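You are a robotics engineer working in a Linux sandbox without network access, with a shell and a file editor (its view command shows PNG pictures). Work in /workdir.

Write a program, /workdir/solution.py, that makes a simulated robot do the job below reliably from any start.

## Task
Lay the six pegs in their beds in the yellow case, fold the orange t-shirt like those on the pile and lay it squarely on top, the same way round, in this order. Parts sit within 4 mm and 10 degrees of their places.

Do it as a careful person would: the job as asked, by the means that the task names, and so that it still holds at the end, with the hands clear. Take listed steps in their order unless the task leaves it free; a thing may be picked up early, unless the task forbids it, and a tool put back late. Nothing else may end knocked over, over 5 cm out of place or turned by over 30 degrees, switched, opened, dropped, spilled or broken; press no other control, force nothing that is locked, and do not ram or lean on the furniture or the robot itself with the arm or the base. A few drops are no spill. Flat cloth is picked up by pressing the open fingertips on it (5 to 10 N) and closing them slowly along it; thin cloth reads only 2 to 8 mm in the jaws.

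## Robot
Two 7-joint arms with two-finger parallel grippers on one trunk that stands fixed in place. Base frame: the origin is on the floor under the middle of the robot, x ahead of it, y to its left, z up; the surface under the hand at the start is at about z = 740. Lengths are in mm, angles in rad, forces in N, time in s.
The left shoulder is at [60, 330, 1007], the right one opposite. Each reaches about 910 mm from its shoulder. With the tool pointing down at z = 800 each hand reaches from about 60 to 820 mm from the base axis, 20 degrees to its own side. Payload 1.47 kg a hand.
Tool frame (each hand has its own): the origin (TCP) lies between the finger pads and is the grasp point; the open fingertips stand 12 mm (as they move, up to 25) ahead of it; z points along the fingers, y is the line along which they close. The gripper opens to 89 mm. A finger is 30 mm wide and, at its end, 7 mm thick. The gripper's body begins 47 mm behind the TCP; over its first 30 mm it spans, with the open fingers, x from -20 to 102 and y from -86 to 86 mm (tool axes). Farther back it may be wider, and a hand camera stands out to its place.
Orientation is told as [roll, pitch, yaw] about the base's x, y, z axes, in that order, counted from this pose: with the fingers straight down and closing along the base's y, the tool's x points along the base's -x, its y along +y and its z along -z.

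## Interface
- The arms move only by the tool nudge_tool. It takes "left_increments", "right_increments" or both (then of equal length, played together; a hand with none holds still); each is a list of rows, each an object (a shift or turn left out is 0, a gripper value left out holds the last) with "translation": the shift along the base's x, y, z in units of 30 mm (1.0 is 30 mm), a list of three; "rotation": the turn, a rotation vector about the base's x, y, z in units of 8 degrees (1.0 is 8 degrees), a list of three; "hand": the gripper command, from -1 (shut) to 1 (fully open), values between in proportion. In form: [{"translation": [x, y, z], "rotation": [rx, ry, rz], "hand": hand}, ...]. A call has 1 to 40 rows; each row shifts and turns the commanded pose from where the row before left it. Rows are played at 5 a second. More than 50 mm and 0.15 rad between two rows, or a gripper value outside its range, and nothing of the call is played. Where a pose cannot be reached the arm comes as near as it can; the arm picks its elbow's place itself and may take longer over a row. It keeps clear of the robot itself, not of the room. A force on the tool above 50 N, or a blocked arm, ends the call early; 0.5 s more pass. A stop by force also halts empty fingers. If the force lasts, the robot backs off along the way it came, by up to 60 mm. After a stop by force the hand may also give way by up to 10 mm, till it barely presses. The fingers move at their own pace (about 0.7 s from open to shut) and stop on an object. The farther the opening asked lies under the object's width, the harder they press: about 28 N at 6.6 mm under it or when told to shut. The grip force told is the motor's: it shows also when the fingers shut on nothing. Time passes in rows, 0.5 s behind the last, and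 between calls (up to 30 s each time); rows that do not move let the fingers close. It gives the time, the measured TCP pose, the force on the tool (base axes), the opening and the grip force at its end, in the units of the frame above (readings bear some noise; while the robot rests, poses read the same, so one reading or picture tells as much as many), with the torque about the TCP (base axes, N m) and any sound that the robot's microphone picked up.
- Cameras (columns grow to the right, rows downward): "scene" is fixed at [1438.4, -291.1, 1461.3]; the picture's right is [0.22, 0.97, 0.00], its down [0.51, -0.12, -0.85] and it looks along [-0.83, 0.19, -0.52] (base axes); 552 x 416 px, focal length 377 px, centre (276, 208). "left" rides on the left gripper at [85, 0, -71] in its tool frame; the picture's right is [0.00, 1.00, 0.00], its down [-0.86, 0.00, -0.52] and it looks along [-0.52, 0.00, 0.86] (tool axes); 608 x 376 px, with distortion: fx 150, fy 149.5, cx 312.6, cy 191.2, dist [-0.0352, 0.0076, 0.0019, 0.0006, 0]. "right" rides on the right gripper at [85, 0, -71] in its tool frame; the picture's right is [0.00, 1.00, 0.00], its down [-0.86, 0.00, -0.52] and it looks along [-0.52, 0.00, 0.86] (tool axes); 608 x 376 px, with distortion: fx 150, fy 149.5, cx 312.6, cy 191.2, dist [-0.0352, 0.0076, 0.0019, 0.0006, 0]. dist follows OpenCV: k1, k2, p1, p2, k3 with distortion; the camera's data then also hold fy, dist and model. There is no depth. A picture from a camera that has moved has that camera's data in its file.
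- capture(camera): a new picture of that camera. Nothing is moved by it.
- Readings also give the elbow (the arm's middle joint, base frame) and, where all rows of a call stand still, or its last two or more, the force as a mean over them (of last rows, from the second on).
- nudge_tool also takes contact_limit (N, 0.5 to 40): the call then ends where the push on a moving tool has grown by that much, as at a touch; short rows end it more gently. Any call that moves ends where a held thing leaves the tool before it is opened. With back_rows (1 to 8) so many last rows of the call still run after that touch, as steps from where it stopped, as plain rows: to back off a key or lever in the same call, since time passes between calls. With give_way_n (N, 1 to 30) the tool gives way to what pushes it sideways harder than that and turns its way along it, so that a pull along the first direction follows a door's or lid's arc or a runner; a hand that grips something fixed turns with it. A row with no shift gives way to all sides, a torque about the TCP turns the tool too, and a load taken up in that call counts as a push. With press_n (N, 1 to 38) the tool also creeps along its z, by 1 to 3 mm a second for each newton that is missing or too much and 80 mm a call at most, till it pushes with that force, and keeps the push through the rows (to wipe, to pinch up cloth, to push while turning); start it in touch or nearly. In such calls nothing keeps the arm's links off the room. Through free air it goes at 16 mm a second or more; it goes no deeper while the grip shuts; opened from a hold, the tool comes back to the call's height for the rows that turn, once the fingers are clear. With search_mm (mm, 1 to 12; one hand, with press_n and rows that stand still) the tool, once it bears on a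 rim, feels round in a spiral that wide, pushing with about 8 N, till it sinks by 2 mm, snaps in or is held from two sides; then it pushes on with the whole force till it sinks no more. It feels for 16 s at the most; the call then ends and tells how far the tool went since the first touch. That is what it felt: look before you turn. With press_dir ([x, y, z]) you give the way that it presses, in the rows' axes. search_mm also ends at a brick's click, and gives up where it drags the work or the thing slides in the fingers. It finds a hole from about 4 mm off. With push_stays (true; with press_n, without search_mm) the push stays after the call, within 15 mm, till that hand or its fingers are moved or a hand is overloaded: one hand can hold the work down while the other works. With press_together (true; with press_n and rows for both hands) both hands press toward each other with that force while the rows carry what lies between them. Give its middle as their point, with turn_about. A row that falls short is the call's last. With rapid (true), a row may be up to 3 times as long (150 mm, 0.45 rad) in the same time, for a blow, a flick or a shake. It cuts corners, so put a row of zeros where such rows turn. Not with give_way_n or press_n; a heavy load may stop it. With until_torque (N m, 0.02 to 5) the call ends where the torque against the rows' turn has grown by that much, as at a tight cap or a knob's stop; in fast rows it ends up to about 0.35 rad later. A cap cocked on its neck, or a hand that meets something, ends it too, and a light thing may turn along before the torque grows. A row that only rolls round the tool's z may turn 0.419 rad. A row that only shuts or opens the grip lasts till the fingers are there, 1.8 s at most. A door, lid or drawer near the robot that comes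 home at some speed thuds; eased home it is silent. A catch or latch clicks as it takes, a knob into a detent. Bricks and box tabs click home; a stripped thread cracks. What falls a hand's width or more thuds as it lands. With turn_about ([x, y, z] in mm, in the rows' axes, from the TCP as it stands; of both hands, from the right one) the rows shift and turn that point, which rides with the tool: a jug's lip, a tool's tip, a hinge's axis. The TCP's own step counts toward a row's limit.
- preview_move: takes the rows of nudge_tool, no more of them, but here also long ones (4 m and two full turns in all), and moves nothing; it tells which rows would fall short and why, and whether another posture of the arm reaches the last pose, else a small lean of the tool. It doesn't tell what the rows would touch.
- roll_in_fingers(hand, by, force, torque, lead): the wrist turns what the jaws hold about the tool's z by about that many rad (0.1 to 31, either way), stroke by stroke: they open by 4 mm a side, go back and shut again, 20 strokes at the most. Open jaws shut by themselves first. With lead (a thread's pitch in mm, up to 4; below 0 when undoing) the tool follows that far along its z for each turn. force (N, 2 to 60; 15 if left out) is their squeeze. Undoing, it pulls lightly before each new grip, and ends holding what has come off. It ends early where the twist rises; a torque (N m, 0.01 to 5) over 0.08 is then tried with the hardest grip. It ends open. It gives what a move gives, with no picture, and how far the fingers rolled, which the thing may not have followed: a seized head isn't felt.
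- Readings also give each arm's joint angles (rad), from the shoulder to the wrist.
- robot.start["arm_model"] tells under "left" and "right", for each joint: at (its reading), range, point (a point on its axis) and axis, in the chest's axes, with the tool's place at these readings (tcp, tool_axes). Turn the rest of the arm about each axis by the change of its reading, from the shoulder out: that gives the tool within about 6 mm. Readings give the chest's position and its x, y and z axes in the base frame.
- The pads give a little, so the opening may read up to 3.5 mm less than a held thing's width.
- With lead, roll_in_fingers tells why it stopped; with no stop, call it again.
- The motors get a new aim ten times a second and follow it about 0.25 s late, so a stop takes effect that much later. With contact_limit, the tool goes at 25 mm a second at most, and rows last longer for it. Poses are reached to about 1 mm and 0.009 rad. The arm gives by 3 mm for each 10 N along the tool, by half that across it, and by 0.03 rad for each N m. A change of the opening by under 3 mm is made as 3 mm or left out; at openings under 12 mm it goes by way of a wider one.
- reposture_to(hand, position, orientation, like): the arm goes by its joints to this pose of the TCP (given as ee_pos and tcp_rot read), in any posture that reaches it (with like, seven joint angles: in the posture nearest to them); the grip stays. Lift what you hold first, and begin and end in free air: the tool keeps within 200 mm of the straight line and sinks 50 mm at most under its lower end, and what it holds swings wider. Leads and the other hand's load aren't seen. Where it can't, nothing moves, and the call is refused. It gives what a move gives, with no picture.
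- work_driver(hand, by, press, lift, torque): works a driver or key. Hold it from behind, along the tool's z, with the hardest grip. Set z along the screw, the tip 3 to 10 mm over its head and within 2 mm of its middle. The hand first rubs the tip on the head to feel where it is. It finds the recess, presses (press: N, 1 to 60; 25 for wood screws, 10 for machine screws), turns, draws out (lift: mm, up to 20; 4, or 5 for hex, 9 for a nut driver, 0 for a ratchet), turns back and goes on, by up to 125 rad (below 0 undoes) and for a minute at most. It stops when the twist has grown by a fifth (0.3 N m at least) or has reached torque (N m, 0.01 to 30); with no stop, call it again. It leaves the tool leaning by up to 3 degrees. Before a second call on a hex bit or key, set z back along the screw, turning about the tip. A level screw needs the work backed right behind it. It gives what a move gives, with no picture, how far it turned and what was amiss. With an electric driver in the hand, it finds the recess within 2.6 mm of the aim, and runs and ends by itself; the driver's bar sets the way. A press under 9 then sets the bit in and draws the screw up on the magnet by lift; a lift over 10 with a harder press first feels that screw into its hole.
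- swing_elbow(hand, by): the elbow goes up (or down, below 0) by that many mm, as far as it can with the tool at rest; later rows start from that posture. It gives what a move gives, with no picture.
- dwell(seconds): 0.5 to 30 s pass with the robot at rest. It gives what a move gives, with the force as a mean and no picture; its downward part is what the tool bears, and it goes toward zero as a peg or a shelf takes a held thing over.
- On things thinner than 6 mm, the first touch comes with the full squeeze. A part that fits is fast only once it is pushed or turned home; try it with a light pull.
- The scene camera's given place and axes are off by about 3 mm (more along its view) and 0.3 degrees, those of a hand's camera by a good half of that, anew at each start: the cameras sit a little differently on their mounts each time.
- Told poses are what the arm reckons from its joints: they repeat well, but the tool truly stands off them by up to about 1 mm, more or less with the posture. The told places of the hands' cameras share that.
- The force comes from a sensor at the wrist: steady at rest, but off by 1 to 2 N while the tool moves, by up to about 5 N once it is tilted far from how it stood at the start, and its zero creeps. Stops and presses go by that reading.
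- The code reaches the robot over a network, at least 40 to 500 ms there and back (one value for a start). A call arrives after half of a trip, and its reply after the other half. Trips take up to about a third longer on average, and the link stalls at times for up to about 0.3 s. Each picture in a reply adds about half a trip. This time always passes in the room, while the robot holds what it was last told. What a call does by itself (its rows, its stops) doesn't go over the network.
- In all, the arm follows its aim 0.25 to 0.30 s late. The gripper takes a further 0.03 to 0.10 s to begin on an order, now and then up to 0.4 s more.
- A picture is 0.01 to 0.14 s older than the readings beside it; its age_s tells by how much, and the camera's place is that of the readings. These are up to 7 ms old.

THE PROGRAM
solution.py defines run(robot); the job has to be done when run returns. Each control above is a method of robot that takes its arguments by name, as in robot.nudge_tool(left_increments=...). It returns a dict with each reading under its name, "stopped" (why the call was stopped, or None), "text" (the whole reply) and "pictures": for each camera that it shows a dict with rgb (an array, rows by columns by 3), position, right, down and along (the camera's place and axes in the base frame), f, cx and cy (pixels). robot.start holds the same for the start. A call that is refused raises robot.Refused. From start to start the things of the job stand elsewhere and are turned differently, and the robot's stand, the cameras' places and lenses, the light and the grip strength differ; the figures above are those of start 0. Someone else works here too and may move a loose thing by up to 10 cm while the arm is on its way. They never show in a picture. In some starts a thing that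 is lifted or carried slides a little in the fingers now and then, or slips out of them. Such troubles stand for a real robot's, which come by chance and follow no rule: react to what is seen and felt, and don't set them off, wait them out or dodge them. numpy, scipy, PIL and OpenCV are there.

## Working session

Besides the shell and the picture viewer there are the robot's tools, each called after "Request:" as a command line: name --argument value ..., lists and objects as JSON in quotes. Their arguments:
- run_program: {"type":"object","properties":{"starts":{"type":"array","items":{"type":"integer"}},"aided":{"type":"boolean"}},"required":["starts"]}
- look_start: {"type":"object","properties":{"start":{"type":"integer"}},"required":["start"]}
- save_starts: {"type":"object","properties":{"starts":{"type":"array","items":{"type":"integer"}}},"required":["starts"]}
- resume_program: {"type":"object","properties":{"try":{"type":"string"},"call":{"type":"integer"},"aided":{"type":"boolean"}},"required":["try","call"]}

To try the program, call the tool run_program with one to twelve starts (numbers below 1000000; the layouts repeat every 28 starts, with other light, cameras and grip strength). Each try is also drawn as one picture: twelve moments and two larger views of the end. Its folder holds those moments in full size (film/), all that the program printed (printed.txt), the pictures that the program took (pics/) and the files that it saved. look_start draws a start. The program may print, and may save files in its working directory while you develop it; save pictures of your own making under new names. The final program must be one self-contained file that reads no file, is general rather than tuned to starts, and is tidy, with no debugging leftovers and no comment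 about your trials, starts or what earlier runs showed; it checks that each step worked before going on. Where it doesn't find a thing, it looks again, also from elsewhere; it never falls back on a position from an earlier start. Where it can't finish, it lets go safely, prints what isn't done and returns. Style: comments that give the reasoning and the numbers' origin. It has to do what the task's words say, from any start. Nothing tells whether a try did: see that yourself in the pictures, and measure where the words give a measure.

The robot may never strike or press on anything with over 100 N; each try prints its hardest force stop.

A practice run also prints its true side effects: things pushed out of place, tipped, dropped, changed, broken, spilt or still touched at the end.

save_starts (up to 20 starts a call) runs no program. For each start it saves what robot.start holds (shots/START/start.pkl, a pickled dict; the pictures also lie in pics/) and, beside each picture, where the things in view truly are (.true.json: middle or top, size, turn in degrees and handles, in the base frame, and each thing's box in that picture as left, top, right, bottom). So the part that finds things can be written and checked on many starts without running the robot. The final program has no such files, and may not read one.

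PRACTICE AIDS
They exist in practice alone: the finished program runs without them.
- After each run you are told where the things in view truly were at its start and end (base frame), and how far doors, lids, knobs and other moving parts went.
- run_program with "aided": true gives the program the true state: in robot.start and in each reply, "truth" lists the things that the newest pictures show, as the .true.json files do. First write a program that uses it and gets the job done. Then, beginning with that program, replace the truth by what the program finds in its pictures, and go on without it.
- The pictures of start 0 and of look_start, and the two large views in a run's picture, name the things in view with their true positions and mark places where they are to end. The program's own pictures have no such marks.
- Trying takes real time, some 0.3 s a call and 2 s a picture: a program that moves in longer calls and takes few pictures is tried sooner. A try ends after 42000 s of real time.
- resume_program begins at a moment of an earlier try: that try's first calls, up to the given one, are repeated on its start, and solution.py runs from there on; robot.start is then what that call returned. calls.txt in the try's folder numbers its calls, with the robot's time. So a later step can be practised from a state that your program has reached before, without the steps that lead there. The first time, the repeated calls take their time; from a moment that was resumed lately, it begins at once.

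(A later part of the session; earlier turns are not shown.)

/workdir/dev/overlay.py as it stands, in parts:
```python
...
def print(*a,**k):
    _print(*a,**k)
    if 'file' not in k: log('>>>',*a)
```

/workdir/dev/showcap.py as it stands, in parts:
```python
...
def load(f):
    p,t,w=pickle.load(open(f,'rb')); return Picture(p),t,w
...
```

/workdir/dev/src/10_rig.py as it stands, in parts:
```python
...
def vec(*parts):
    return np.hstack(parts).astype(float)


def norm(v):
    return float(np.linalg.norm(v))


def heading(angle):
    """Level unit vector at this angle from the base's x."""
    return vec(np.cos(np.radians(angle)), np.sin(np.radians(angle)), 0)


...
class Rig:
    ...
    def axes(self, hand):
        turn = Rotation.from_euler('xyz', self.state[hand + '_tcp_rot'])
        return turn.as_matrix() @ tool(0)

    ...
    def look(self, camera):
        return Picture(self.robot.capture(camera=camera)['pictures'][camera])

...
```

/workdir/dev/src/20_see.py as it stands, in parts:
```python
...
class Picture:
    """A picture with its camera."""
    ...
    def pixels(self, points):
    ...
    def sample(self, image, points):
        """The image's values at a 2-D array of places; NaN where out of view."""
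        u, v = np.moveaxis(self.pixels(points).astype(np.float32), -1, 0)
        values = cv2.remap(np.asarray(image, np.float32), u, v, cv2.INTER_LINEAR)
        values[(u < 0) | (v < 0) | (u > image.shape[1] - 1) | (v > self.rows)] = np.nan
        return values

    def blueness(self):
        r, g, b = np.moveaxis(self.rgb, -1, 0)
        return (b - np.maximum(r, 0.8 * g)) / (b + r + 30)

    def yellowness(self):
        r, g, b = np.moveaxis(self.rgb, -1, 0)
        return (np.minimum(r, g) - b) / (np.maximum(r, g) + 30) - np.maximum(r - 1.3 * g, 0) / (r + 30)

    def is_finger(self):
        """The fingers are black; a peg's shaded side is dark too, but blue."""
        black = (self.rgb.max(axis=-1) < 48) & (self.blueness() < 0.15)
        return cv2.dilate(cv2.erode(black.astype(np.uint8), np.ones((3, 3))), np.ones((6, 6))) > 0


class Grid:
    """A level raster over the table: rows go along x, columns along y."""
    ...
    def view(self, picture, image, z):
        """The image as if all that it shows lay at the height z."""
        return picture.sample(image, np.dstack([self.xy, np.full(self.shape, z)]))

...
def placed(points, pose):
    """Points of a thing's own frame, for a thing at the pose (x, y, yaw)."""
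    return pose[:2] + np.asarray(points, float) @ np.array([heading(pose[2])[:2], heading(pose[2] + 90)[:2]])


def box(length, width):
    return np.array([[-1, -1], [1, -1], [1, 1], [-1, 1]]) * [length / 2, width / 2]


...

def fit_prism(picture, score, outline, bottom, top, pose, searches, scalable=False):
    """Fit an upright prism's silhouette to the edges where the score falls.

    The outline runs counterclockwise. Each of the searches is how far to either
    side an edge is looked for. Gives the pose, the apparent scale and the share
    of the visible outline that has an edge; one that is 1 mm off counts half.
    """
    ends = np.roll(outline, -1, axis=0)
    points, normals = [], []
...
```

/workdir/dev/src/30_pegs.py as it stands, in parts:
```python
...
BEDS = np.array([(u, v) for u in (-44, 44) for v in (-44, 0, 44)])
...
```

View /workdir/tmp/m1.png

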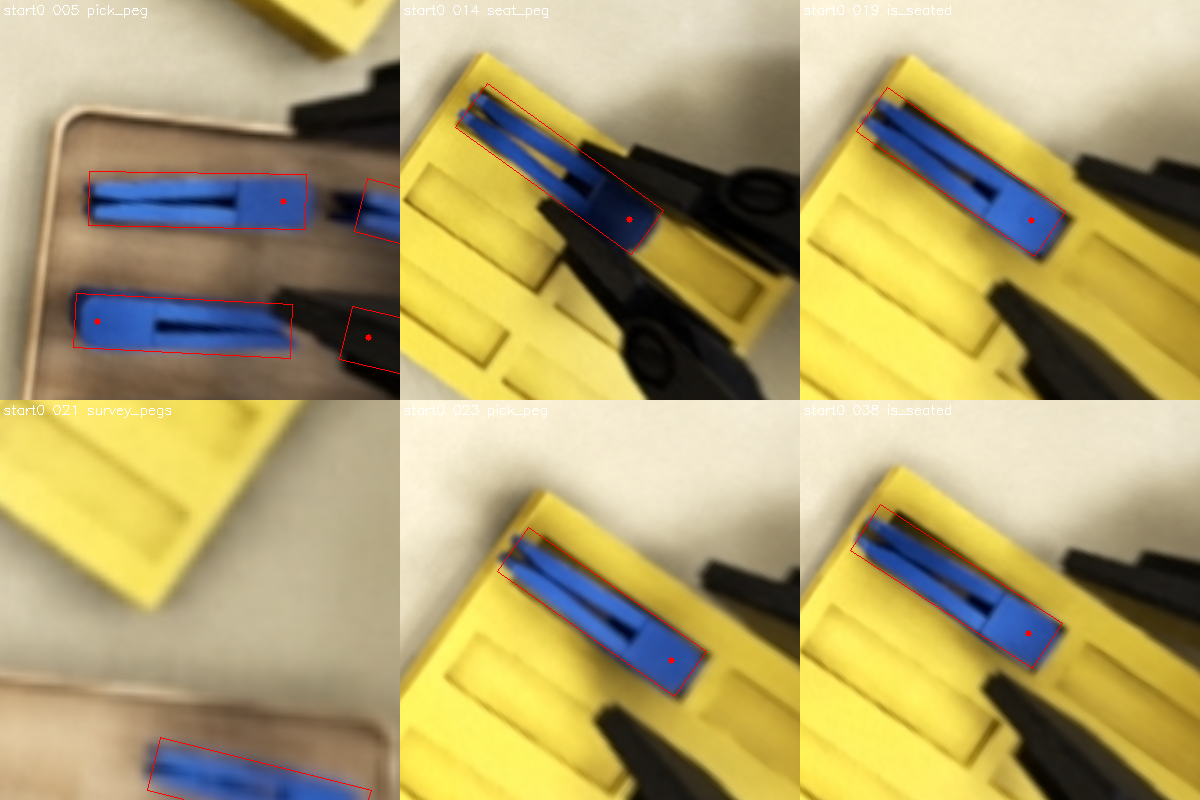

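```bash
cd /workdir; ls runs/017_start17 | grep -v cap_; ls runs/017_start17/film; sed -n 60,84p runs/017_start17/log.txt | cut -c1-150; python3 -c "
import pickle,cv2,numpy as np
ims=[]
for f in ('017_start17/cap_047','017_start17/cap_049','017_start4/cap_178','017_start4/cap_180'):
    p,t,w=pickle.load(open('runs/%s.pkl'%f,'rb')); ims.append(np.asarray(p['rgb'])[:,:,::-1])
cv2.imwrite('tmp/m2.png',np.vstack([np.hstack(ims[:2]),np.hstack(ims[2:])]))
"
```

```text
calls.txt
film
film.png
log.txt
pics
printed.txt
solution.py
00_0s.png
01_15s.png
02_46s.png
03_71s.png
04_100s.png
05_122s.png
06_146s.png
07_192s.png
08_235s.png
09_298s.png
10_349s.png
11_387s.png
    pick_peg [-1.0, 6.1]
#38 seat_peg t=77.0 r=10 L=[495.1, 360.6, 804.8] w18.3 g21 [0, 0, 0] 
#39 cap left seat_peg
    fit_case [[531.5, 302.3, 159.8], 0.978, 0.933]
    fit_peg [[504.6, 358.8, 158.5], 0.676]
#40 seat_peg t=78.8 r=4 L=[496.7, 358.7, 788.8] w18.3 g20 [0, 0, 0] 
#41 seat_peg t=80.1 r=4 L=[496.4, 358.3, 786.4] w18.3 g21 [0, 0, 0] stopped in row 3 (left hand): the force on the tool changed by as much as was aske
#42 seat_peg t=94.3 r=50 L=[487.7, 354.0, 782.6] w18.3 g21 [5, -6, 9] 
#43 seat_peg t=95.9 r=5 L=[487.3, 354.3, 782.5] w29.5 g0 [0, 0, 0] 
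#44 seat_peg t=97.1 r=2 L=[483.5, 357.8, 818.1] w29.5 g0 [-1, -1, 1] 
#45 cap left is_seated
    fit_case [[531.2, 297.2, 160.6], 0.983, 0.935]
    fit_peg [[507.9, 349.0, 157.2], 0.746]
    is_seated False
#46 survey_pegs t=100.4 r=6 L=[652.9, 312.6, 1024.1] w88.8 g0 [0, 0, 1] 
#47 cap left survey_pegs
    find_case [535.0, 295.0, 162.0]
    find_pegs [[810.0, 207.5, 96.0], [807.5, 302.5, 84.0], [765.0, 207.5, 96.0], [765.0, 300.0, 84.0], [480.0, 267.5, 162.0], [505.0, 350.0, 162.0]]
    fit_case [[533.9, 293.2, 160.6], 0.997, 0.866]
#48 pick_peg t=104.7 r=8 L=[505.5, 349.4, 835.6] w33.2 g0 [0, 0, 0] 
#49 cap left pick_peg
    find_pegs [[499.5, 352.0, 162.0]]
    fit_peg [[496.0, 353.5, 158.0], 0.611]
#50 pick_peg t=106.6 r=3 L=[484.0, 360.2, 818.9] w33.2 g0 [0, 0, 0] stopped in row 2 (left hand): the force on the tool passed its limit at 101 N (the
#51 pick_peg t=107.8 r=2 L=[484.4, 360.2, 818.7] w33.2 g0 [0, 0, 1] stopped in row 2 (left hand): the force on the tool changed by as much as was aske
```

View /workdir/tmp/m2.png

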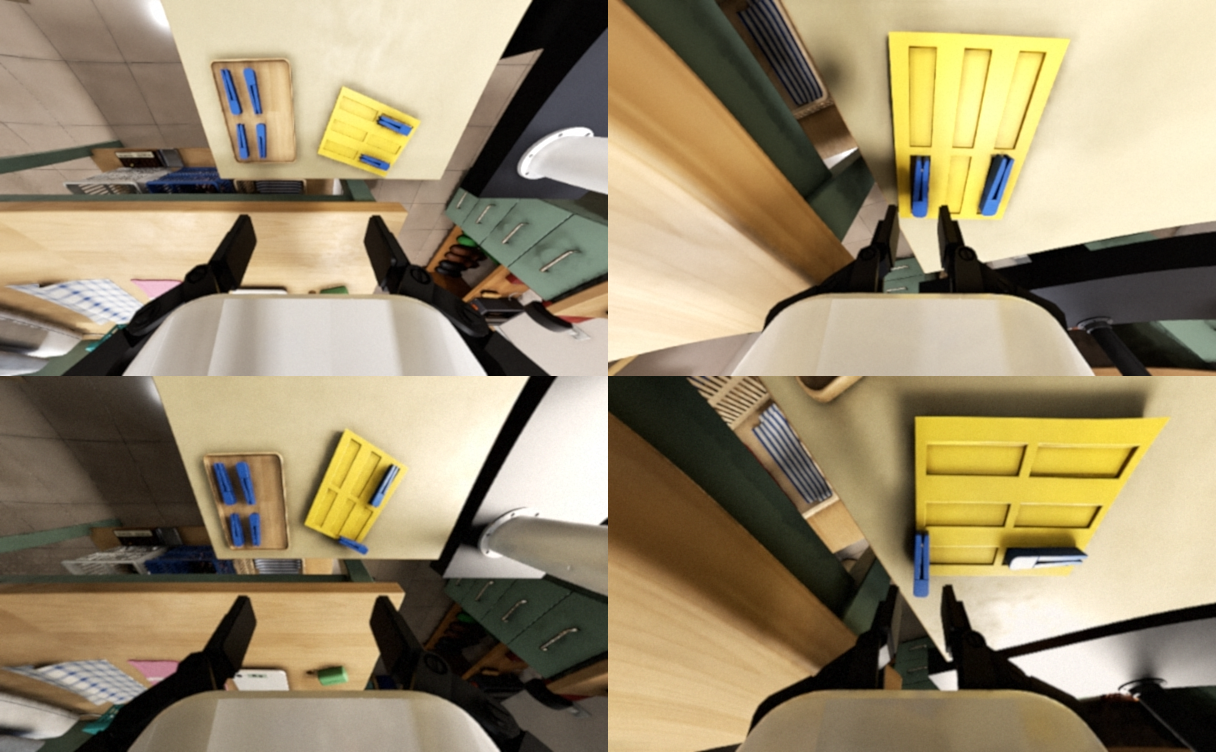

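```bash
cd /workdir; cat > dev/lib.py <<'EOF'
import sys,pickle,glob,json,numpy as np,cv2
exec(''.join(open(f).read() for f in sorted(glob.glob('/workdir/dev/src/*.py'))))
def cap(f):
    p,t,w=pickle.load(open(f,'rb')); return Picture(p),t,w
def shot(n,cam):
    s=pickle.load(open(f'/workdir/shots/{n}/start.pkl','rb'))
    t=json.load(open(glob.glob(f'/workdir/shots/{n}/pics/*{cam}.true.json')[0]))
    return Picture(s['pictures'][cam]),t,s
def sheet(ims,cols,out):
    h=max(i.shape[0] for i in ims); w=max(i.shape[1] for i in ims)
    ims=[np.pad(i,((0,h-i.shape[0]),(0,w-i.shape[1]),(0,0))) for i in ims]
    while len(ims)%cols: ims.append(ims[0]*0)
    cv2.imwrite(out,np.vstack([np.hstack(ims[i:i+cols]) for i in range(0,len(ims),cols)])[:,:,::-1])
def top(pic,g,z): return np.ascontiguousarray(np.nan_to_num(g.view(pic,pic.rgb,z)).astype(np.uint8))
def poly(im,g,P,col,closed=True):
    cv2.polylines(im,[np.round((np.asarray(P)[:,1::-1]-g.low[::-1])/g.pitch*8).astype(np.int32)],closed,col,1,cv2.LINE_AA,3)
def dot(im,g,p,col,r=3):
    cv2.circle(im,tuple(int(v) for v in np.round((np.asarray(p)[1::-1]-g.low[::-1])/g.pitch)),r,col,-1)
def label(im,s): cv2.putText(im,str(s),(3,13),0,0.45,(255,255,255),2); cv2.putText(im,str(s),(3,13),0,0.45,(0,0,0),1)
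def fm(v,d=0): return None if v is None else (np.round(np.asarray(v,float),d).tolist() if d else np.round(np.asarray(v,float)).astype(int).tolist())
EOF
python3 - <<'EOF'
exec(open('dev/lib.py').read())
ims=[]
for n in range(28):
    pic,t,s=shot(n,'scene')
    if isinstance(t,dict): t=t.get('things',t)
    T={x['name']:x for x in t}
    g=Grid((300,100),(900,700),3.0)
    im=top(pic,g,860)
    c=T['yellow peg case']; pose=vec(c['centre'][:2],c['yaw'])
    poly(im,g,placed(box(184,140),pose),(255,0,0))
    tr=T['peg tray']; poly(im,g,placed(box(200,150),vec(tr['centre'][:2],tr['yaw'])),(0,0,255))
    for y in (400,500): poly(im,g,[(300,y),(330,y)],(0,255,0),False)
    label(im,n); ims.append(im)
    b=placed(BEDS,pose)
    pg=[x['centre'] for x in t if 'storm' in x['name']]
    print(n,'case',fm(pose),'bed ymax',fm(b[:,1].max()),'peg ymax',max(p[1] for p in pg),'tray',fm(tr['centre'][:2]),tr['yaw'],[ (x['name'][:8],fm(x['centre'][:2])) for x in t if x['centre'][2]>860 and 'shirt' not in x['name']][:2])
sheet(ims,7,'tmp/m1.png')
EOF
```

```text
Traceback (most recent call last):
  File "<stdin>", line 11, in <module>
KeyError: 'peg tray'
```

View /workdir/tmp/m1.png

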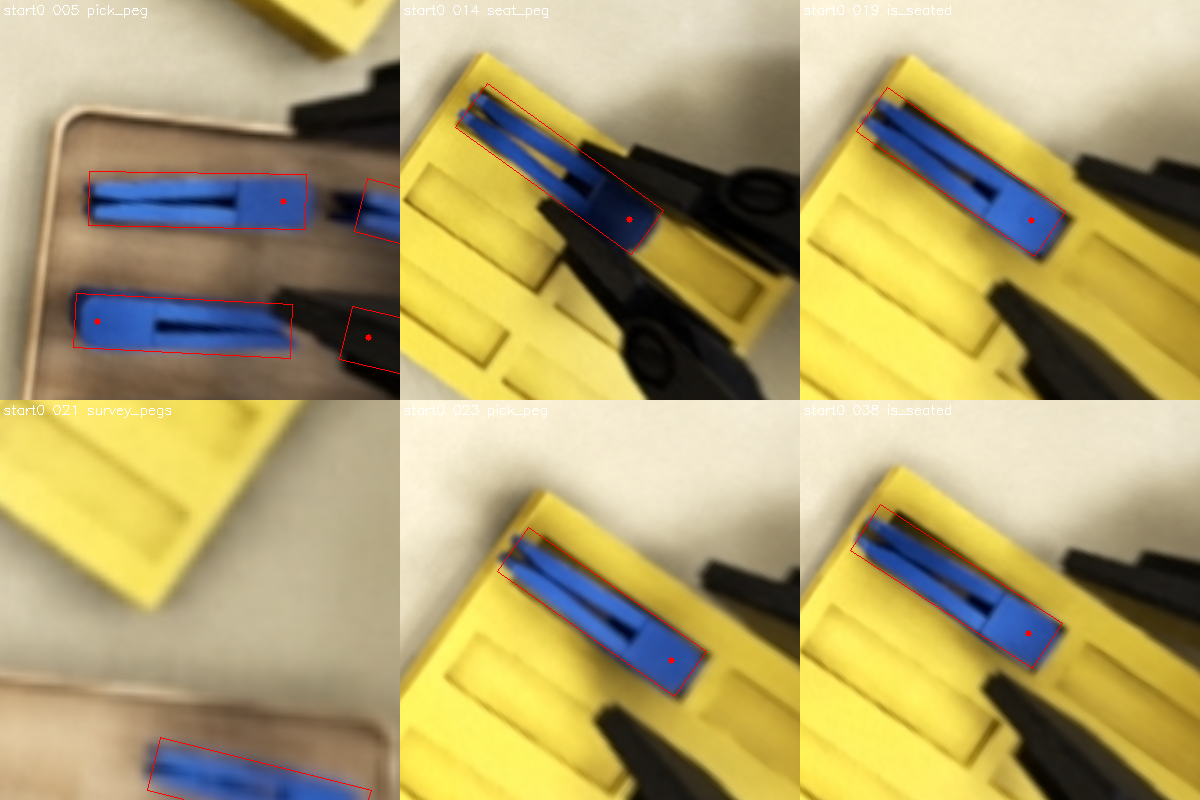

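```bash
cd /workdir; cat >> dev/lib.py <<'EOF'
def things(n):
    out={}
    for f in glob.glob(f'/workdir/shots/{n}/pics/*.true.json'):
        t=json.load(open(f))
        if isinstance(t,dict): t=t.get('things',t)
        for x in t: out[(x['name'],tuple(x['centre']))]=x
    return list(out.values())
EOF
python3 - <<'EOF'
exec(open('dev/lib.py').read())
ims=[]
for n in range(28):
    pic,t,s=shot(n,'scene'); t=things(n)
    T={x['name']:x for x in t}
    g=Grid((300,100),(900,700),3.0)
    im=top(pic,g,860)
    c=T['yellow peg case']; pose=vec(c['centre'][:2],c['yaw'])
    poly(im,g,placed(box(184,140),pose),(255,0,0))
    for y in (400,500): poly(im,g,[(300,y),(330,y)],(0,255,0),False)
    label(im,n); ims.append(im)
    b=placed(BEDS,pose)
    pg=np.array([x['centre'] for x in t if 'storm' in x['name']])
    print(n,'case',fm(pose),'bed ymax',fm(b[:,1].max()),'pegs',len(pg),pg[:,:2].max(axis=0),[ (x['name'][:8],fm(x['centre'][:2])) for x in t if x['centre'][2]>860 and 'shirt' not in x['name']][:2])
sheet(ims,7,'tmp/m1.png')
EOF
```

```text
0 case [520, 137, -125] bed ymax 198 pegs 6 [782. 208.] [('laundry ', [530, 640]), ('kitchen ', [760, 720])]
1 case [515, 281, -174] bed ymax 329 pegs 6 [785. 408.] [('laundry ', [530, 840])]
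2 case [512, 258, -103] bed ymax 311 pegs 6 [786. 362.] [('laundry ', [530, 790])]
3 case [512, 140, 6] bed ymax 188 pegs 6 [775. 246.] [('laundry ', [530, 690])]
4 case [468, 246, -112] bed ymax 303 pegs 6 [719. 322.] []
5 case [507, 304, 149] bed ymax 364 pegs 6 [782. 345.] []
6 case [507, 258, 43] bed ymax 320 pegs 6 [778. 371.] [('laundry ', [530, 790])]
7 case [500, 186, -40] bed ymax 248 pegs 6 [779. 272.] [('laundry ', [530, 690])]
8 case [588, 186, 94] bed ymax 233 pegs 6 [820. 323.] [('laundry ', [580, 740])]
9 case [533, 225, 100] bed ymax 276 pegs 6 [767. 316.] [('laundry ', [530, 740])]
10 case [507, 335, -68] bed ymax 392 pegs 6 [763. 365.] []
11 case [482, 301, -132] bed ymax 363 pegs 6 [763. 358.] [('laundry ', [530, 790])]
12 case [489, 119, 140] bed ymax 181 pegs 6 [783. 198.] [('laundry ', [530, 640]), ('kitchen ', [760, 720])]
13 case [503, 307, 81] bed ymax 357 pegs 6 [784. 362.] []
14 case [488, 273, -40] bed ymax 335 pegs 6 [763. 357.] []
15 case [467, 143, -58] bed ymax 204 pegs 6 [713. 218.] [('laundry ', [480, 640]), ('kitchen ', [710, 720])]
16 case [492, 243, 170] bed ymax 294 pegs 6 [771. 368.] [('laundry ', [530, 790])]
17 case [531, 293, -19] bed ymax 349 pegs 6 [810. 304.] []
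18 case [471, 186, 18] bed ymax 241 pegs 6 [729. 316.] []
19 case [521, 264, -79] bed ymax 316 pegs 6 [786. 341.] []
20 case [451, 238, 42] bed ymax 300 pegs 6 [730. 311.] []
21 case [521, 130, 44] bed ymax 192 pegs 6 [779. 222.] [('laundry ', [530, 640]), ('kitchen ', [760, 720])]
22 case [533, 204, 70] bed ymax 260 pegs 6 [776. 303.] []
23 case [466, 144, -46] bed ymax 206 pegs 6 [720. 221.] [('laundry ', [480, 640]), ('kitchen ', [710, 720])]
24 case [509, 132, 78] bed ymax 184 pegs 6 [763. 217.] [('laundry ', [530, 640]), ('kitchen ', [760, 720])]
25 case [523, 274, -142] bed ymax 336 pegs 6 [779. 372.] [('laundry ', [530, 790])]
26 case [473, 308, -122] bed ymax 369 pegs 6 [729. 422.] []
27 case [523, 308, -85] bed ymax 356 pegs 6 [762. 415.] [('laundry ', [530, 840])]
```

View /workdir/tmp/m1.png

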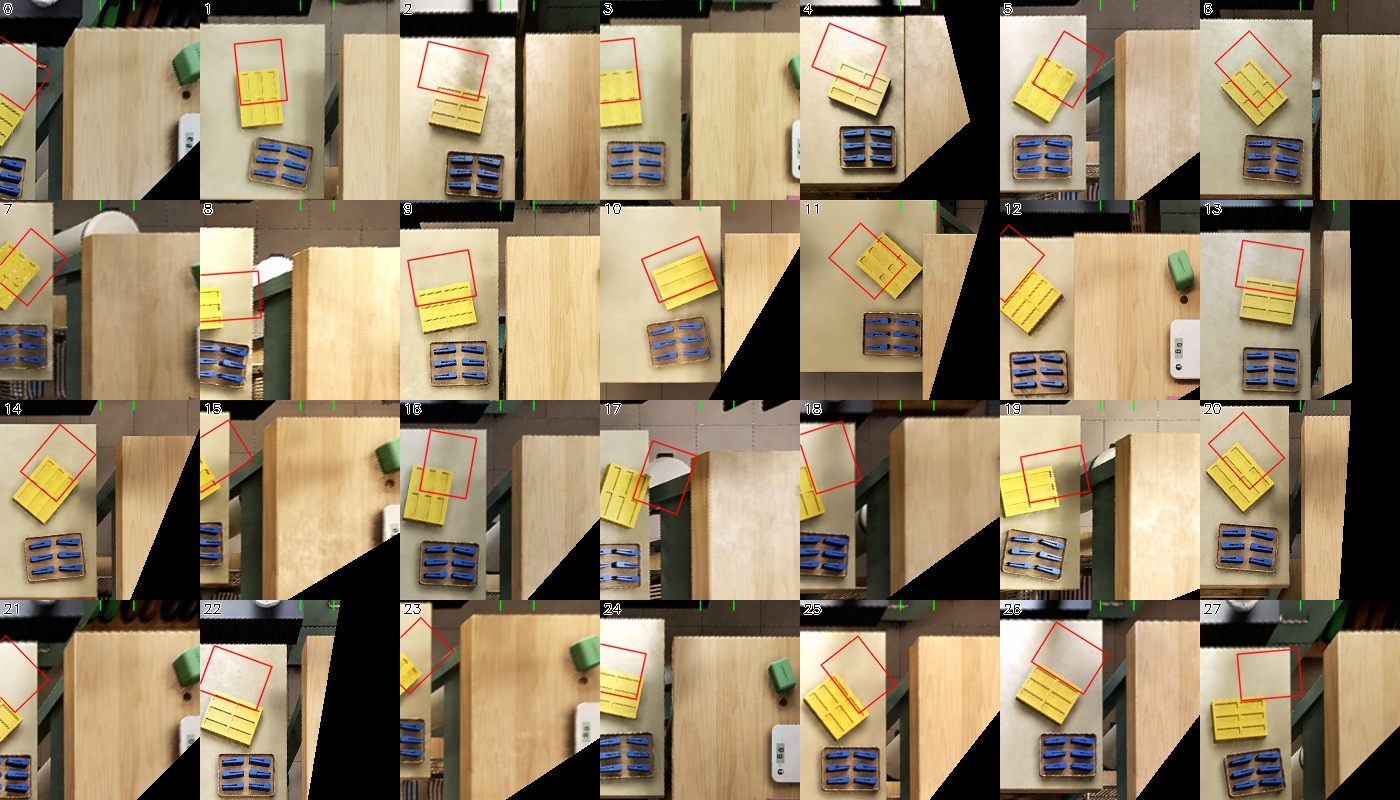

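```bash
cd /workdir; python3 - <<'EOF'
exec(open('dev/lib.py').read())
ims=[]
import random
random.seed(3)
fs=sorted(glob.glob('runs/017_start*/cap_*.pkl')); random.shuffle(fs)
want={'pick_peg':6,'seat_peg':8,'is_seated':2}
for f in fs:
    pic,t,w=cap(f)
    if want.get(w[0],0)<=0: continue
    pegs=[x for x in t if 'storm' in x['name']]
    if not pegs: continue
    fwd=pic.axes[2]*0.86-pic.axes[1]*0.52; xax=-pic.axes[1]*0.86-pic.axes[2]*0.52
    tip=pic.position+fwd*96-xax*85
    p=min(pegs,key=lambda x:norm(vec(x['centre'])-tip))
    want[w[0]]-=1
    u,v=pic.pixels(vec(p['centre']))
    im=cv2.resize(np.clip(pic.rgb,0,255).astype(np.uint8),None,fx=3,fy=3,interpolation=cv2.INTER_CUBIC)
    pose=vec(p['centre'][:2],p['yaw'])
    for z in (-8,8):
        P=np.c_[placed(box(76,19),pose),np.full(4,p['centre'][2]+z)]
        cv2.polylines(im,[np.round((pic.pixels(P)+0.5)*3-0.5).astype(np.int32)],True,(255,0,0) if z>0 else (0,255,0),1)
    u,v=int(u*3),int(v*3)
    im=np.ascontiguousarray(im[max(v-230,0):v+150,u-110:u+110]); label(im,f[14:-4].replace('/cap','')+w[0][:4]+str(p['tilt'])); ims.append(im)
sheet(ims,8,'tmp/m1.png')
EOF
```

```text
(no output)
```

View /workdir/tmp/m1.png

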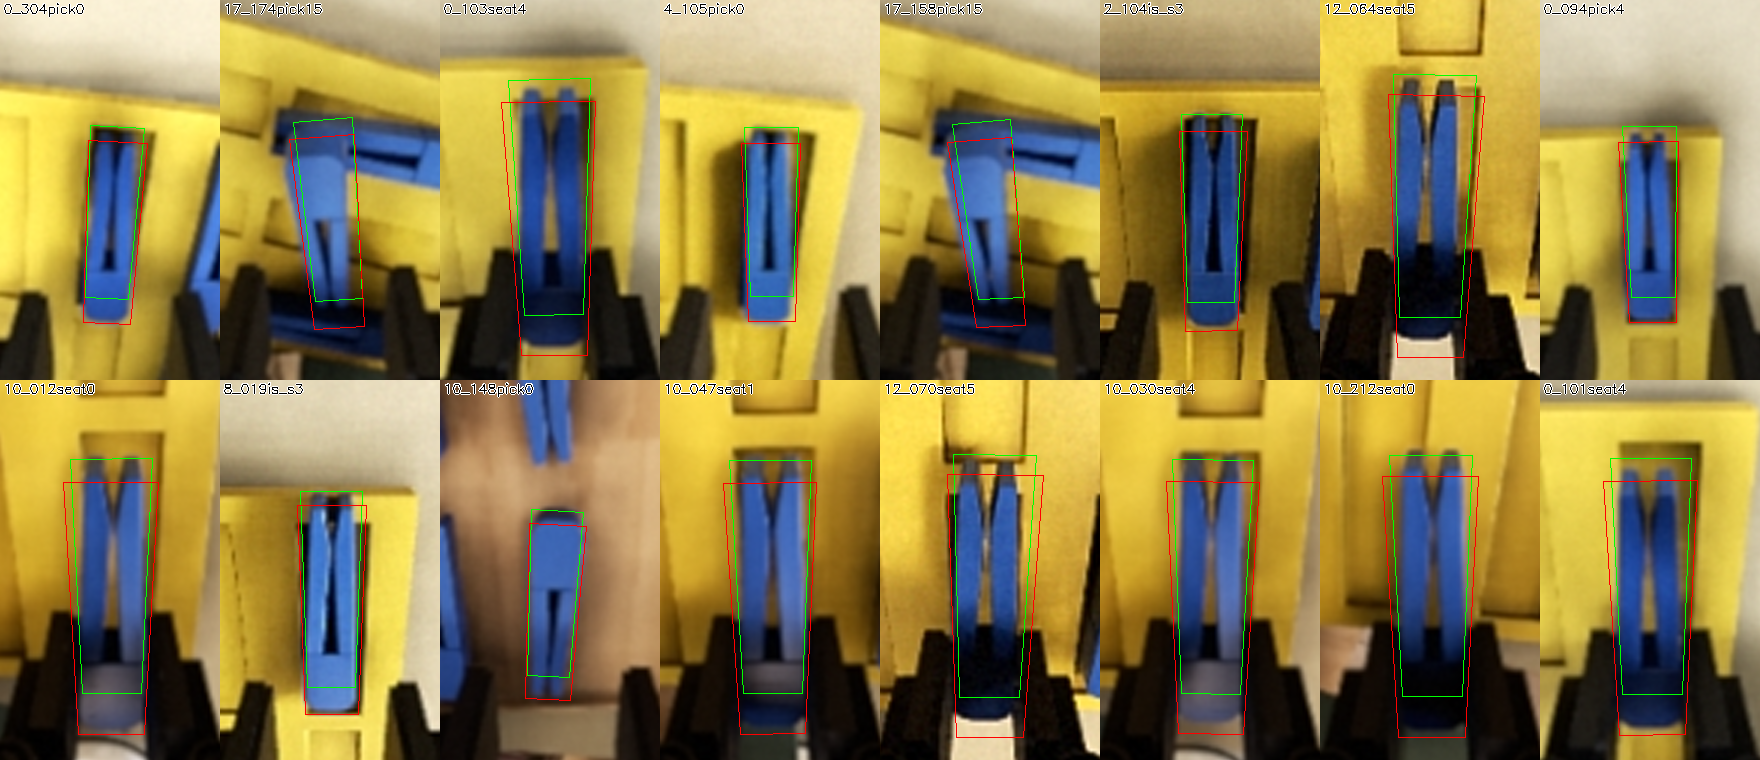

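```bash
cd /workdir; python3 - <<'EOF'
import re
s=open('dev/src/20_see.py').read()
i=s.index('def fit_prism')
s=s[:i]+'''def edge(normal, points):
    """Rows (u, v, normal's u, normal's v) of points on one side of an outline."""
    points = np.array(list(points), float)
    return np.column_stack([points, np.tile(normal, (len(points), 1))])


def fit_prism(picture, score, edges, bottom, top, pose, searches):
    """Fit an upright prism's silhouette to the places where the score falls.

    Each of the searches is how far to either side an edge is looked for. Length
    and width are left free, so that blur or a camera that is a little higher
    than told do not shift the result. Gives the pose, the two apparent scales
    and the share of the visible outline that has an edge (1 mm off counts half).
    """
    score = np.where(picture.is_finger(), np.nan, score)
    points, normals = edges[:, :2], edges[:, 2:]
    half = np.abs(points).max(axis=0)
    pose, swell, share = vec(pose), np.zeros(2), 0.0
    for search in searches:
        p = placed(points * (1 + swell / half), pose)
        n = placed(normals, vec(0, 0, pose[2]))
        # Where a side faces the camera, its foot bounds the silhouette.
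        z = np.where(np.sum(n * (picture.position[:2] - p), axis=1) > 0, bottom, top)
        offsets = np.arange(-search - 1, search + 1.01, 0.25)
        line = p[:, None] + offsets[:, None] * n[:, None]
        values = picture.sample(score, np.dstack([line, np.broadcast_to(z[:, None], line.shape[:2])]))
        seen = ~np.isnan(values).any(axis=1)
        if seen.sum() < 12:
            return pose, 1 + swell / half, 0.0
        fall = np.maximum(values[seen, :-8] - values[seen, 8:], 0)
        peak = fall.max(axis=1)
        crest = np.maximum(fall - 0.7 * peak[:, None], 0) + 1e-9
        miss = crest @ offsets[4:-4] / crest.sum(axis=1)
        turning = points[:, 0] * normals[:, 1] - points[:, 1] * normals[:, 0]
        slopes = np.column_stack([n, turning / 50, points * normals / half])[seen]
        strength = np.clip(peak / (np.percentile(peak, 60) + 1e-9), 0, 1) ** 2
        stiffness = np.diag([0.02, 0.02, 0.02, 0.5, 0.5])
        change, spread = np.zeros(5), 2.0 * search
        for _ in range(7):
            weight = strength / (1 + ((miss - slopes @ change) / spread) ** 2)
            change = np.linalg.solve(slopes.T * weight @ slopes + stiffness,
                                     slopes.T * weight @ miss - stiffness @ vec(0, 0, 0, swell))
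            spread = max(spread / 2, 0.25 * search)
        pose += vec(change[:2], np.degrees(change[2] / 50))
        swell += change[3:]
        share = np.mean((peak > 0.04) / (1 + (miss - slopes @ change) ** 2))
    return pose, 1 + swell / half, share


'''
open('dev/src/20_see.py','w').write(s)
EOF
cat > tmp/t1.py <<'EOF'
exec(open('dev/lib.py').read())
CASE_EDGES=np.vstack([edge((s,0),((92*s,v) for v in np.arange(-66,67,3))) for s in (1,-1)]+[edge((0,s),((u,70*s) for u in np.arange(-87,88,3))) for s in (1,-1)])
PEG_EDGES=np.vstack([edge((0,s),((u,s*np.interp(u,(-38,12),(6.2,9.2))) for u in np.arange(-34,31,2.5))) for s in (1,-1)]+
  [edge((1,0),((38,v) for v in np.linspace(-4,4,6))),edge((-1,0),((-38,v) for v in (-5.2,-4.4,-3.6,3.6,4.4,5.2)))])
rng=np.random.default_rng(0)
res={}
for f in sorted(glob.glob('runs/017_start*/cap_*.pkl')):
    pic,t,w=cap(f)
    if w[0] not in('pick_peg','seat_peg','is_seated'): continue
    pegs=[x for x in t if 'storm' in x['name']]; case=[x for x in t if 'case' in x['name']]
    if not pegs or not case: continue
    fwd=pic.axes[2]*0.86-pic.axes[1]*0.52; xax=-pic.axes[1]*0.86-pic.axes[2]*0.52
    tip=pic.position+fwd*96-xax*85
    p=min(pegs,key=lambda x:norm(vec(x['centre'])-tip))
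    if p['tilt']>5 or norm(vec(p['centre'][:2])-tip[:2])>30: continue
    tp=vec(p['centre'][:2],p['yaw']); tc=vec(case[0]['centre'][:2],case[0]['yaw'])
    sc=np.clip(pic.blueness(),-0.1,0.35)
    b=p['centre'][2]-8
    g=tp+rng.uniform(-1,1,3)*[3,3,2]
    fits=[fit_prism(pic,sc,PEG_EDGES,b,b+16,g+[0,0,k],[5,4,2,2]) for k in (0,180)]
    pose,scale,share=fits[0]
    c,cs,csh=fit_prism(pic,pic.yellowness(),CASE_EDGES,740,755,tc,[5,3,2,2])
    head=np.sign(heading(tp[2])@xax)
    R=np.array([xax[:2],[-xax[1],xax[0]]])
    e=R@(pose[:2]-tp[:2]); ec=R@(c[:2]-tc[:2])
    res.setdefault((f.split('/')[1][9:],w[0],head,p['centre'][2]<755),[]).append(np.r_[e,pose[2]-tp[2],scale,share,fits[1][2],ec,cs,csh])
for k,v in sorted(res.items()):
    v=np.array(v); m=np.median(v,axis=0)
    print(k,len(v),'peg',fm(m[:3],1),'sd',fm(v[:,:3].std(axis=0),1),'sc',fm(m[3:5],2),'sh',fm(m[5:7],2),'case',fm(m[7:9],1),fm(m[9:],3))
EOF
python3 tmp/t1.py
```

```text
('0', 'is_seated', np.float64(-1.0), False) 15 peg [-1.0, 0.8, -0.2] sd [1.0, 0.4, 0.6] sc [0.95, 0.95] sh [0.92, 0.59] case [-1.6, 1.0] [1.0, 0.994, 0.9]
('0', 'is_seated', np.float64(1.0), False) 1 peg [-2.1, 0.9, -0.0] sd [0.0, 0.0, 0.0] sc [0.97, 0.93] sh [0.88, 0.58] case [-0.7, 0.5] [0.993, 0.992, 0.917]
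('0', 'pick_peg', np.float64(-1.0), False) 14 peg [-0.4, 0.6, 0.0] sd [1.8, 0.2, 0.6] sc [0.96, 0.97] sh [0.91, 0.57] case [-1.0, 0.6] [0.994, 0.996, 0.868]
('0', 'pick_peg', np.float64(-1.0), True) 2 peg [-3.0, 0.6, 0.4] sd [1.2, 0.0, 0.3] sc [0.98, 0.98] sh [0.94, 0.65] case [-1.7, 2.0] [0.995, 0.973, 0.928]
('0', 'pick_peg', np.float64(1.0), False) 1 peg [-2.5, 0.5, -0.4] sd [0.0, 0.0, 0.0] sc [0.97, 0.92] sh [0.89, 0.57] case [-0.6, 0.1] [0.994, 0.994, 0.907]
('0', 'pick_peg', np.float64(1.0), True) 1 peg [-2.0, 0.6, 0.3] sd [0.0, 0.0, 0.0] sc [0.96, 0.95] sh [0.94, 0.59] case [-1.1, 1.5] [0.993, 0.968, 0.817]
('0', 'seat_peg', np.float64(-1.0), False) 32 peg [0.3, 0.4, 0.1] sd [1.8, 0.3, 0.4] sc [0.95, 0.9] sh [0.96, 0.59] case [-1.3, 0.8] [0.997, 0.991, 0.933]
('0', 'seat_peg', np.float64(1.0), False) 1 peg [-0.3, 0.9, 1.8] sd [0.0, 0.0, 0.0] sc [0.97, 1.0] sh [0.72, 0.51] case [-0.3, 0.2] [0.989, 0.988, 0.942]
('10', 'is_seated', np.float64(-1.0), False) 7 peg [-2.7, 0.0, 0.1] sd [1.7, 0.4, 0.5] sc [1.0, 0.98] sh [0.91, 0.61] case [1.9, -0.0] [1.0, 0.996, 0.893]
('10', 'is_seated', np.float64(1.0), False) 1 peg [1.0, -0.0, -0.6] sd [0.0, 0.0, 0.0] sc [1.0, 0.88] sh [0.78, 0.51] case [-0.4, 1.3] [0.991, 0.999, 0.806]
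('10', 'pick_peg', np.float64(-1.0), False) 8 peg [1.2, 0.3, 0.1] sd [3.3, 0.3, 0.6] sc [1.0, 0.98] sh [0.86, 0.59] case [1.6, 0.3] [0.994, 0.998, 0.873]
('10', 'pick_peg', np.float64(-1.0), True) 2 peg [0.5, -0.0, -0.8] sd [0.1, 0.2, 0.3] sc [0.96, 0.94] sh [0.94, 0.61] case [0.2, -0.8] [0.999, 0.978, 0.825]
('10', 'pick_peg', np.float64(1.0), False) 6 peg [-0.9, -0.3, -0.0] sd [0.1, 0.2, 0.1] sc [1.0, 0.88] sh [0.85, 0.58] case [2.5, 0.6] [0.986, 1.0, 0.801]
('10', 'pick_peg', np.float64(1.0), True) 2 peg [1.0, 0.5, -0.9] sd [0.8, 0.1, 0.1] sc [0.96, 0.95] sh [0.94, 0.59] case [0.6, -1.5] [0.993, 0.98, 0.679]
('10', 'seat_peg', np.float64(-1.0), False) 24 peg [-3.5, -0.1, -0.3] sd [2.5, 0.4, 0.5] sc [1.0, 0.94] sh [0.98, 0.74] case [2.2, 0.1] [1.0, 0.995, 0.891]
('10', 'seat_peg', np.float64(1.0), False) 1 peg [0.1, 0.6, 1.1] sd [0.0, 0.0, 0.0] sc [1.0, 1.12] sh [0.65, 0.58] case [-1.9, 0.9] [0.998, 0.996, 0.758]
('12', 'is_seated', np.float64(-1.0), False) 9 peg [3.8, 2.3, 0.4] sd [3.4, 0.2, 0.7] sc [1.0, 0.89] sh [0.83, 0.59] case [2.5, 1.8] [1.0, 0.971, 0.898]
('12', 'is_seated', np.float64(1.0), False) 1 peg [3.9, 2.2, 0.2] sd [0.0, 0.0, 0.0] sc [1.0, 0.88] sh [0.75, 0.64] case [-3.1, 0.7] [0.986, 0.974, 0.744]
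('12', 'pick_peg', np.float64(-1.0), False) 12 peg [3.9, 2.2, 0.3] sd [5.0, 0.4, 0.5] sc [1.0, 0.89] sh [0.84, 0.58] case [-0.4, 1.9] [0.969, 0.975, 0.903]
('12', 'pick_peg', np.float64(-1.0), True) 2 peg [2.6, 2.5, -0.4] sd [0.1, 0.0, 0.2] sc [1.0, 0.89] sh [0.86, 0.59] case [-0.3, 5.7] [0.954, 0.991, 0.887]
('12', 'pick_peg', np.float64(1.0), False) 3 peg [3.9, 1.8, -0.5] sd [2.1, 0.2, 0.3] sc [1.0, 0.87] sh [0.77, 0.56] case [0.2, 1.1] [0.966, 0.981, 0.795]
('12', 'pick_peg', np.float64(1.0), True) 1 peg [-4.4, 2.1, -0.8] sd [0.0, 0.0, 0.0] sc [1.0, 0.86] sh [0.9, 0.56] case [1.2, 1.0] [0.937, 1.0, 0.892]
('12', 'seat_peg', np.float64(-1.0), False) 22 peg [6.3, 1.7, 0.3] sd [6.0, 0.4, 0.6] sc [1.0, 0.85] sh [0.79, 0.59] case [3.0, 1.7] [1.0, 0.965, 0.892]
('12', 'seat_peg', np.float64(1.0), False) 1 peg [-1.2, 0.0, -4.4] sd [0.0, 0.0, 0.0] sc [1.0, 1.01] sh [0.21, 0.25] case [1.3, 0.9] [0.935, 0.971, 0.81]
('17', 'is_seated', np.float64(-1.0), False) 2 peg [5.0, 1.6, -0.4] sd [0.1, 0.6, 1.4] sc [1.0, 0.92] sh [0.79, 0.68] case [2.0, 1.6] [1.0, 0.978, 0.92]
('17', 'is_seated', np.float64(1.0), False) 3 peg [-0.9, 2.6, -0.1] sd [3.3, 0.1, 0.5] sc [1.0, 0.89] sh [0.8, 0.57] case [-0.1, 1.9] [0.969, 0.977, 0.857]
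('17', 'pick_peg', np.float64(-1.0), False) 2 peg [-0.2, 2.3, -0.9] sd [4.5, 0.5, 0.3] sc [1.0, 0.91] sh [0.79, 0.72] case [-0.8, 3.9] [0.973, 0.989, 0.876]
('17', 'pick_peg', np.float64(-1.0), True) 3 peg [-1.0, 2.3, -0.3] sd [1.1, 0.2, 0.4] sc [0.95, 0.95] sh [0.88, 0.62] case [2.7, 5.9] [0.969, 0.977, 0.814]
('17', 'pick_peg', np.float64(1.0), False) 3 peg [-3.7, 2.6, 0.2] sd [0.3, 0.1, 0.6] sc [1.0, 0.88] sh [0.76, 0.55] case [-0.2, 2.0] [0.973, 0.982, 0.848]
('17', 'pick_peg', np.float64(1.0), True) 1 peg [-2.6, 2.3, -1.2] sd [0.0, 0.0, 0.0] sc [1.0, 0.88] sh [0.92, 0.62] case [-1.0, 6.9] [0.969, 0.975, 0.865]
('17', 'seat_peg', np.float64(-1.0), False) 2 peg [-0.1, 2.0, 1.0] sd [4.4, 0.1, 0.0] sc [1.0, 0.91] sh [0.79, 0.74] case [2.6, 1.9] [1.0, 0.975, 0.915]
('17', 'seat_peg', np.float64(1.0), False) 5 peg [-1.3, 2.8, 0.2] sd [1.2, 2.1, 3.2] sc [1.0, 1.0] sh [0.61, 0.43] case [-0.0, 1.8] [0.967, 0.971, 0.852]
('19', 'is_seated', np.float64(-1.0), False) 3 peg [-5.0, -0.6, 0.2] sd [0.8, 0.4, 0.2] sc [1.0, 1.0] sh [0.96, 0.6] case [-4.3, 0.4] [1.0, 1.019, 0.904]
('19', 'pick_peg', np.float64(-1.0), False) 16 peg [-4.4, -0.9, 0.7] sd [1.3, 0.3, 0.3] sc [0.99, 0.94] sh [0.95, 0.62] case [-2.8, 0.1] [1.023, 1.02, 0.891]
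('19', 'pick_peg', np.float64(-1.0), True) 2 peg [-5.0, -1.0, 0.5] sd [0.2, 0.1, 0.0] sc [1.0, 1.0] sh [0.97, 0.62] case [-2.5, -4.0] [1.006, 1.007, 0.859]
('19', 'seat_peg', np.float64(-1.0), False) 3 peg [-6.1, 0.0, 0.7] sd [1.4, 0.2, 0.1] sc [1.0, 0.97] sh [0.83, 0.62] case [-4.1, 0.7] [1.0, 1.021, 0.889]
('2', 'is_seated', np.float64(-1.0), False) 8 peg [1.0, -0.7, 0.6] sd [0.9, 0.4, 0.7] sc [0.96, 1.0] sh [0.95, 0.66] case [0.1, 0.5] [1.002, 1.016, 0.906]
('2', 'is_seated', np.float64(1.0), False) 1 peg [-1.0, -1.2, 0.1] sd [0.0, 0.0, 0.0] sc [0.99, 1.01] sh [0.84, 0.61] case [0.8, 0.3] [1.003, 1.014, 0.901]
('2', 'pick_peg', np.float64(-1.0), False) 15 peg [0.3, -0.7, 0.4] sd [0.9, 0.2, 0.7] sc [0.98, 1.0] sh [0.92, 0.67] case [0.2, 0.6] [0.998, 1.016, 0.862]
('2', 'pick_peg', np.float64(-1.0), True) 2 peg [-0.9, -0.8, -0.2] sd [0.1, 0.3, 0.6] sc [0.97, 1.0] sh [0.93, 0.61] case [0.5, -2.1] [1.005, 0.997, 0.775]
('2', 'pick_peg', np.float64(1.0), True) 1 peg [1.6, 0.0, 0.4] sd [0.0, 0.0, 0.0] sc [1.0, 0.98] sh [0.94, 0.65] case [1.0, -2.6] [1.012, 1.007, 0.783]
('2', 'seat_peg', np.float64(-1.0), False) 10 peg [0.6, -1.1, 0.5] sd [1.1, 0.4, 0.3] sc [0.97, 0.93] sh [0.98, 0.71] case [-0.3, 0.3] [1.004, 1.015, 0.921]
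('2', 'seat_peg', np.float64(1.0), False) 1 peg [0.1, 0.6, 1.1] sd [0.0, 0.0, 0.0] sc [0.98, 1.0] sh [0.91, 0.72] case [1.0, 0.5] [1.0, 1.014, 0.902]
('4', 'is_seated', np.float64(-1.0), False) 2 peg [-2.0, 1.6, -0.7] sd [0.8, 0.0, 0.4] sc [0.98, 1.05] sh [0.87, 0.64] case [-1.1, 2.6] [1.017, 1.034, 0.932]
('4', 'pick_peg', np.float64(-1.0), False) 15 peg [-1.1, 1.5, -0.8] sd [0.5, 0.6, 0.4] sc [0.97, 1.06] sh [0.87, 0.6] case [2.9, 2.8] [0.964, 1.035, 0.868]
('4', 'pick_peg', np.float64(-1.0), True) 2 peg [-2.6, 0.6, 0.0] sd [0.5, 0.3, 0.7] sc [0.99, 1.07] sh [0.94, 0.73] case [-1.9, -2.1] [1.01, 1.0, 0.702]
('4', 'seat_peg', np.float64(-1.0), False) 11 peg [-1.6, 0.3, 0.0] sd [1.3, 0.5, 0.6] sc [0.99, 0.94] sh [0.96, 0.75] case [-1.8, 2.4] [1.018, 1.036, 0.92]
('8', 'is_seated', np.float64(-1.0), False) 6 peg [0.6, 0.2, 0.5] sd [1.4, 0.2, 0.3] sc [0.96, 0.98] sh [0.89, 0.56] case [0.6, 0.9] [0.991, 1.006, 0.927]
('8', 'is_seated', np.float64(1.0), False) 1 peg [-0.9, 0.1, -0.8] sd [0.0, 0.0, 0.0] sc [0.97, 1.0] sh [0.84, 0.57] case [1.2, 1.2] [0.993, 1.005, 0.929]
('8', 'pick_peg', np.float64(-1.0), False) 15 peg [-3.4, 0.5, 0.6] sd [3.0, 0.3, 0.1] sc [1.0, 1.04] sh [0.83, 0.59] case [1.0, 1.6] [0.99, 1.007, 0.926]
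('8', 'pick_peg', np.float64(-1.0), True) 1 peg [-1.5, 0.9, -0.4] sd [0.0, 0.0, 0.0] sc [0.97, 1.0] sh [0.96, 0.62] case [-0.4, -2.0] [0.999, 0.981, 0.836]
('8', 'pick_peg', np.float64(1.0), False) 1 peg [-3.0, -0.3, 0.1] sd [0.0, 0.0, 0.0] sc [1.0, 0.98] sh [0.82, 0.59] case [1.1, 0.7] [0.997, 1.008, 0.934]
('8', 'pick_peg', np.float64(1.0), True) 1 peg [-0.5, 0.7, -0.4] sd [0.0, 0.0, 0.0] sc [0.97, 0.97] sh [0.94, 0.61] case [-0.1, -0.6] [1.002, 0.995, 0.746]
('8', 'seat_peg', np.float64(-1.0), False) 11 peg [-1.1, -0.0, -0.1] sd [1.0, 0.4, 0.3] sc [1.0, 0.92] sh [0.84, 0.68] case [0.1, 0.9] [0.992, 1.006, 0.942]
('8', 'seat_peg', np.float64(1.0), False) 1 peg [-1.0, 0.5, -0.8] sd [0.0, 0.0, 0.0] sc [0.98, 0.93] sh [0.94, 0.65] case [1.6, 1.3] [0.991, 1.003, 0.947]
```

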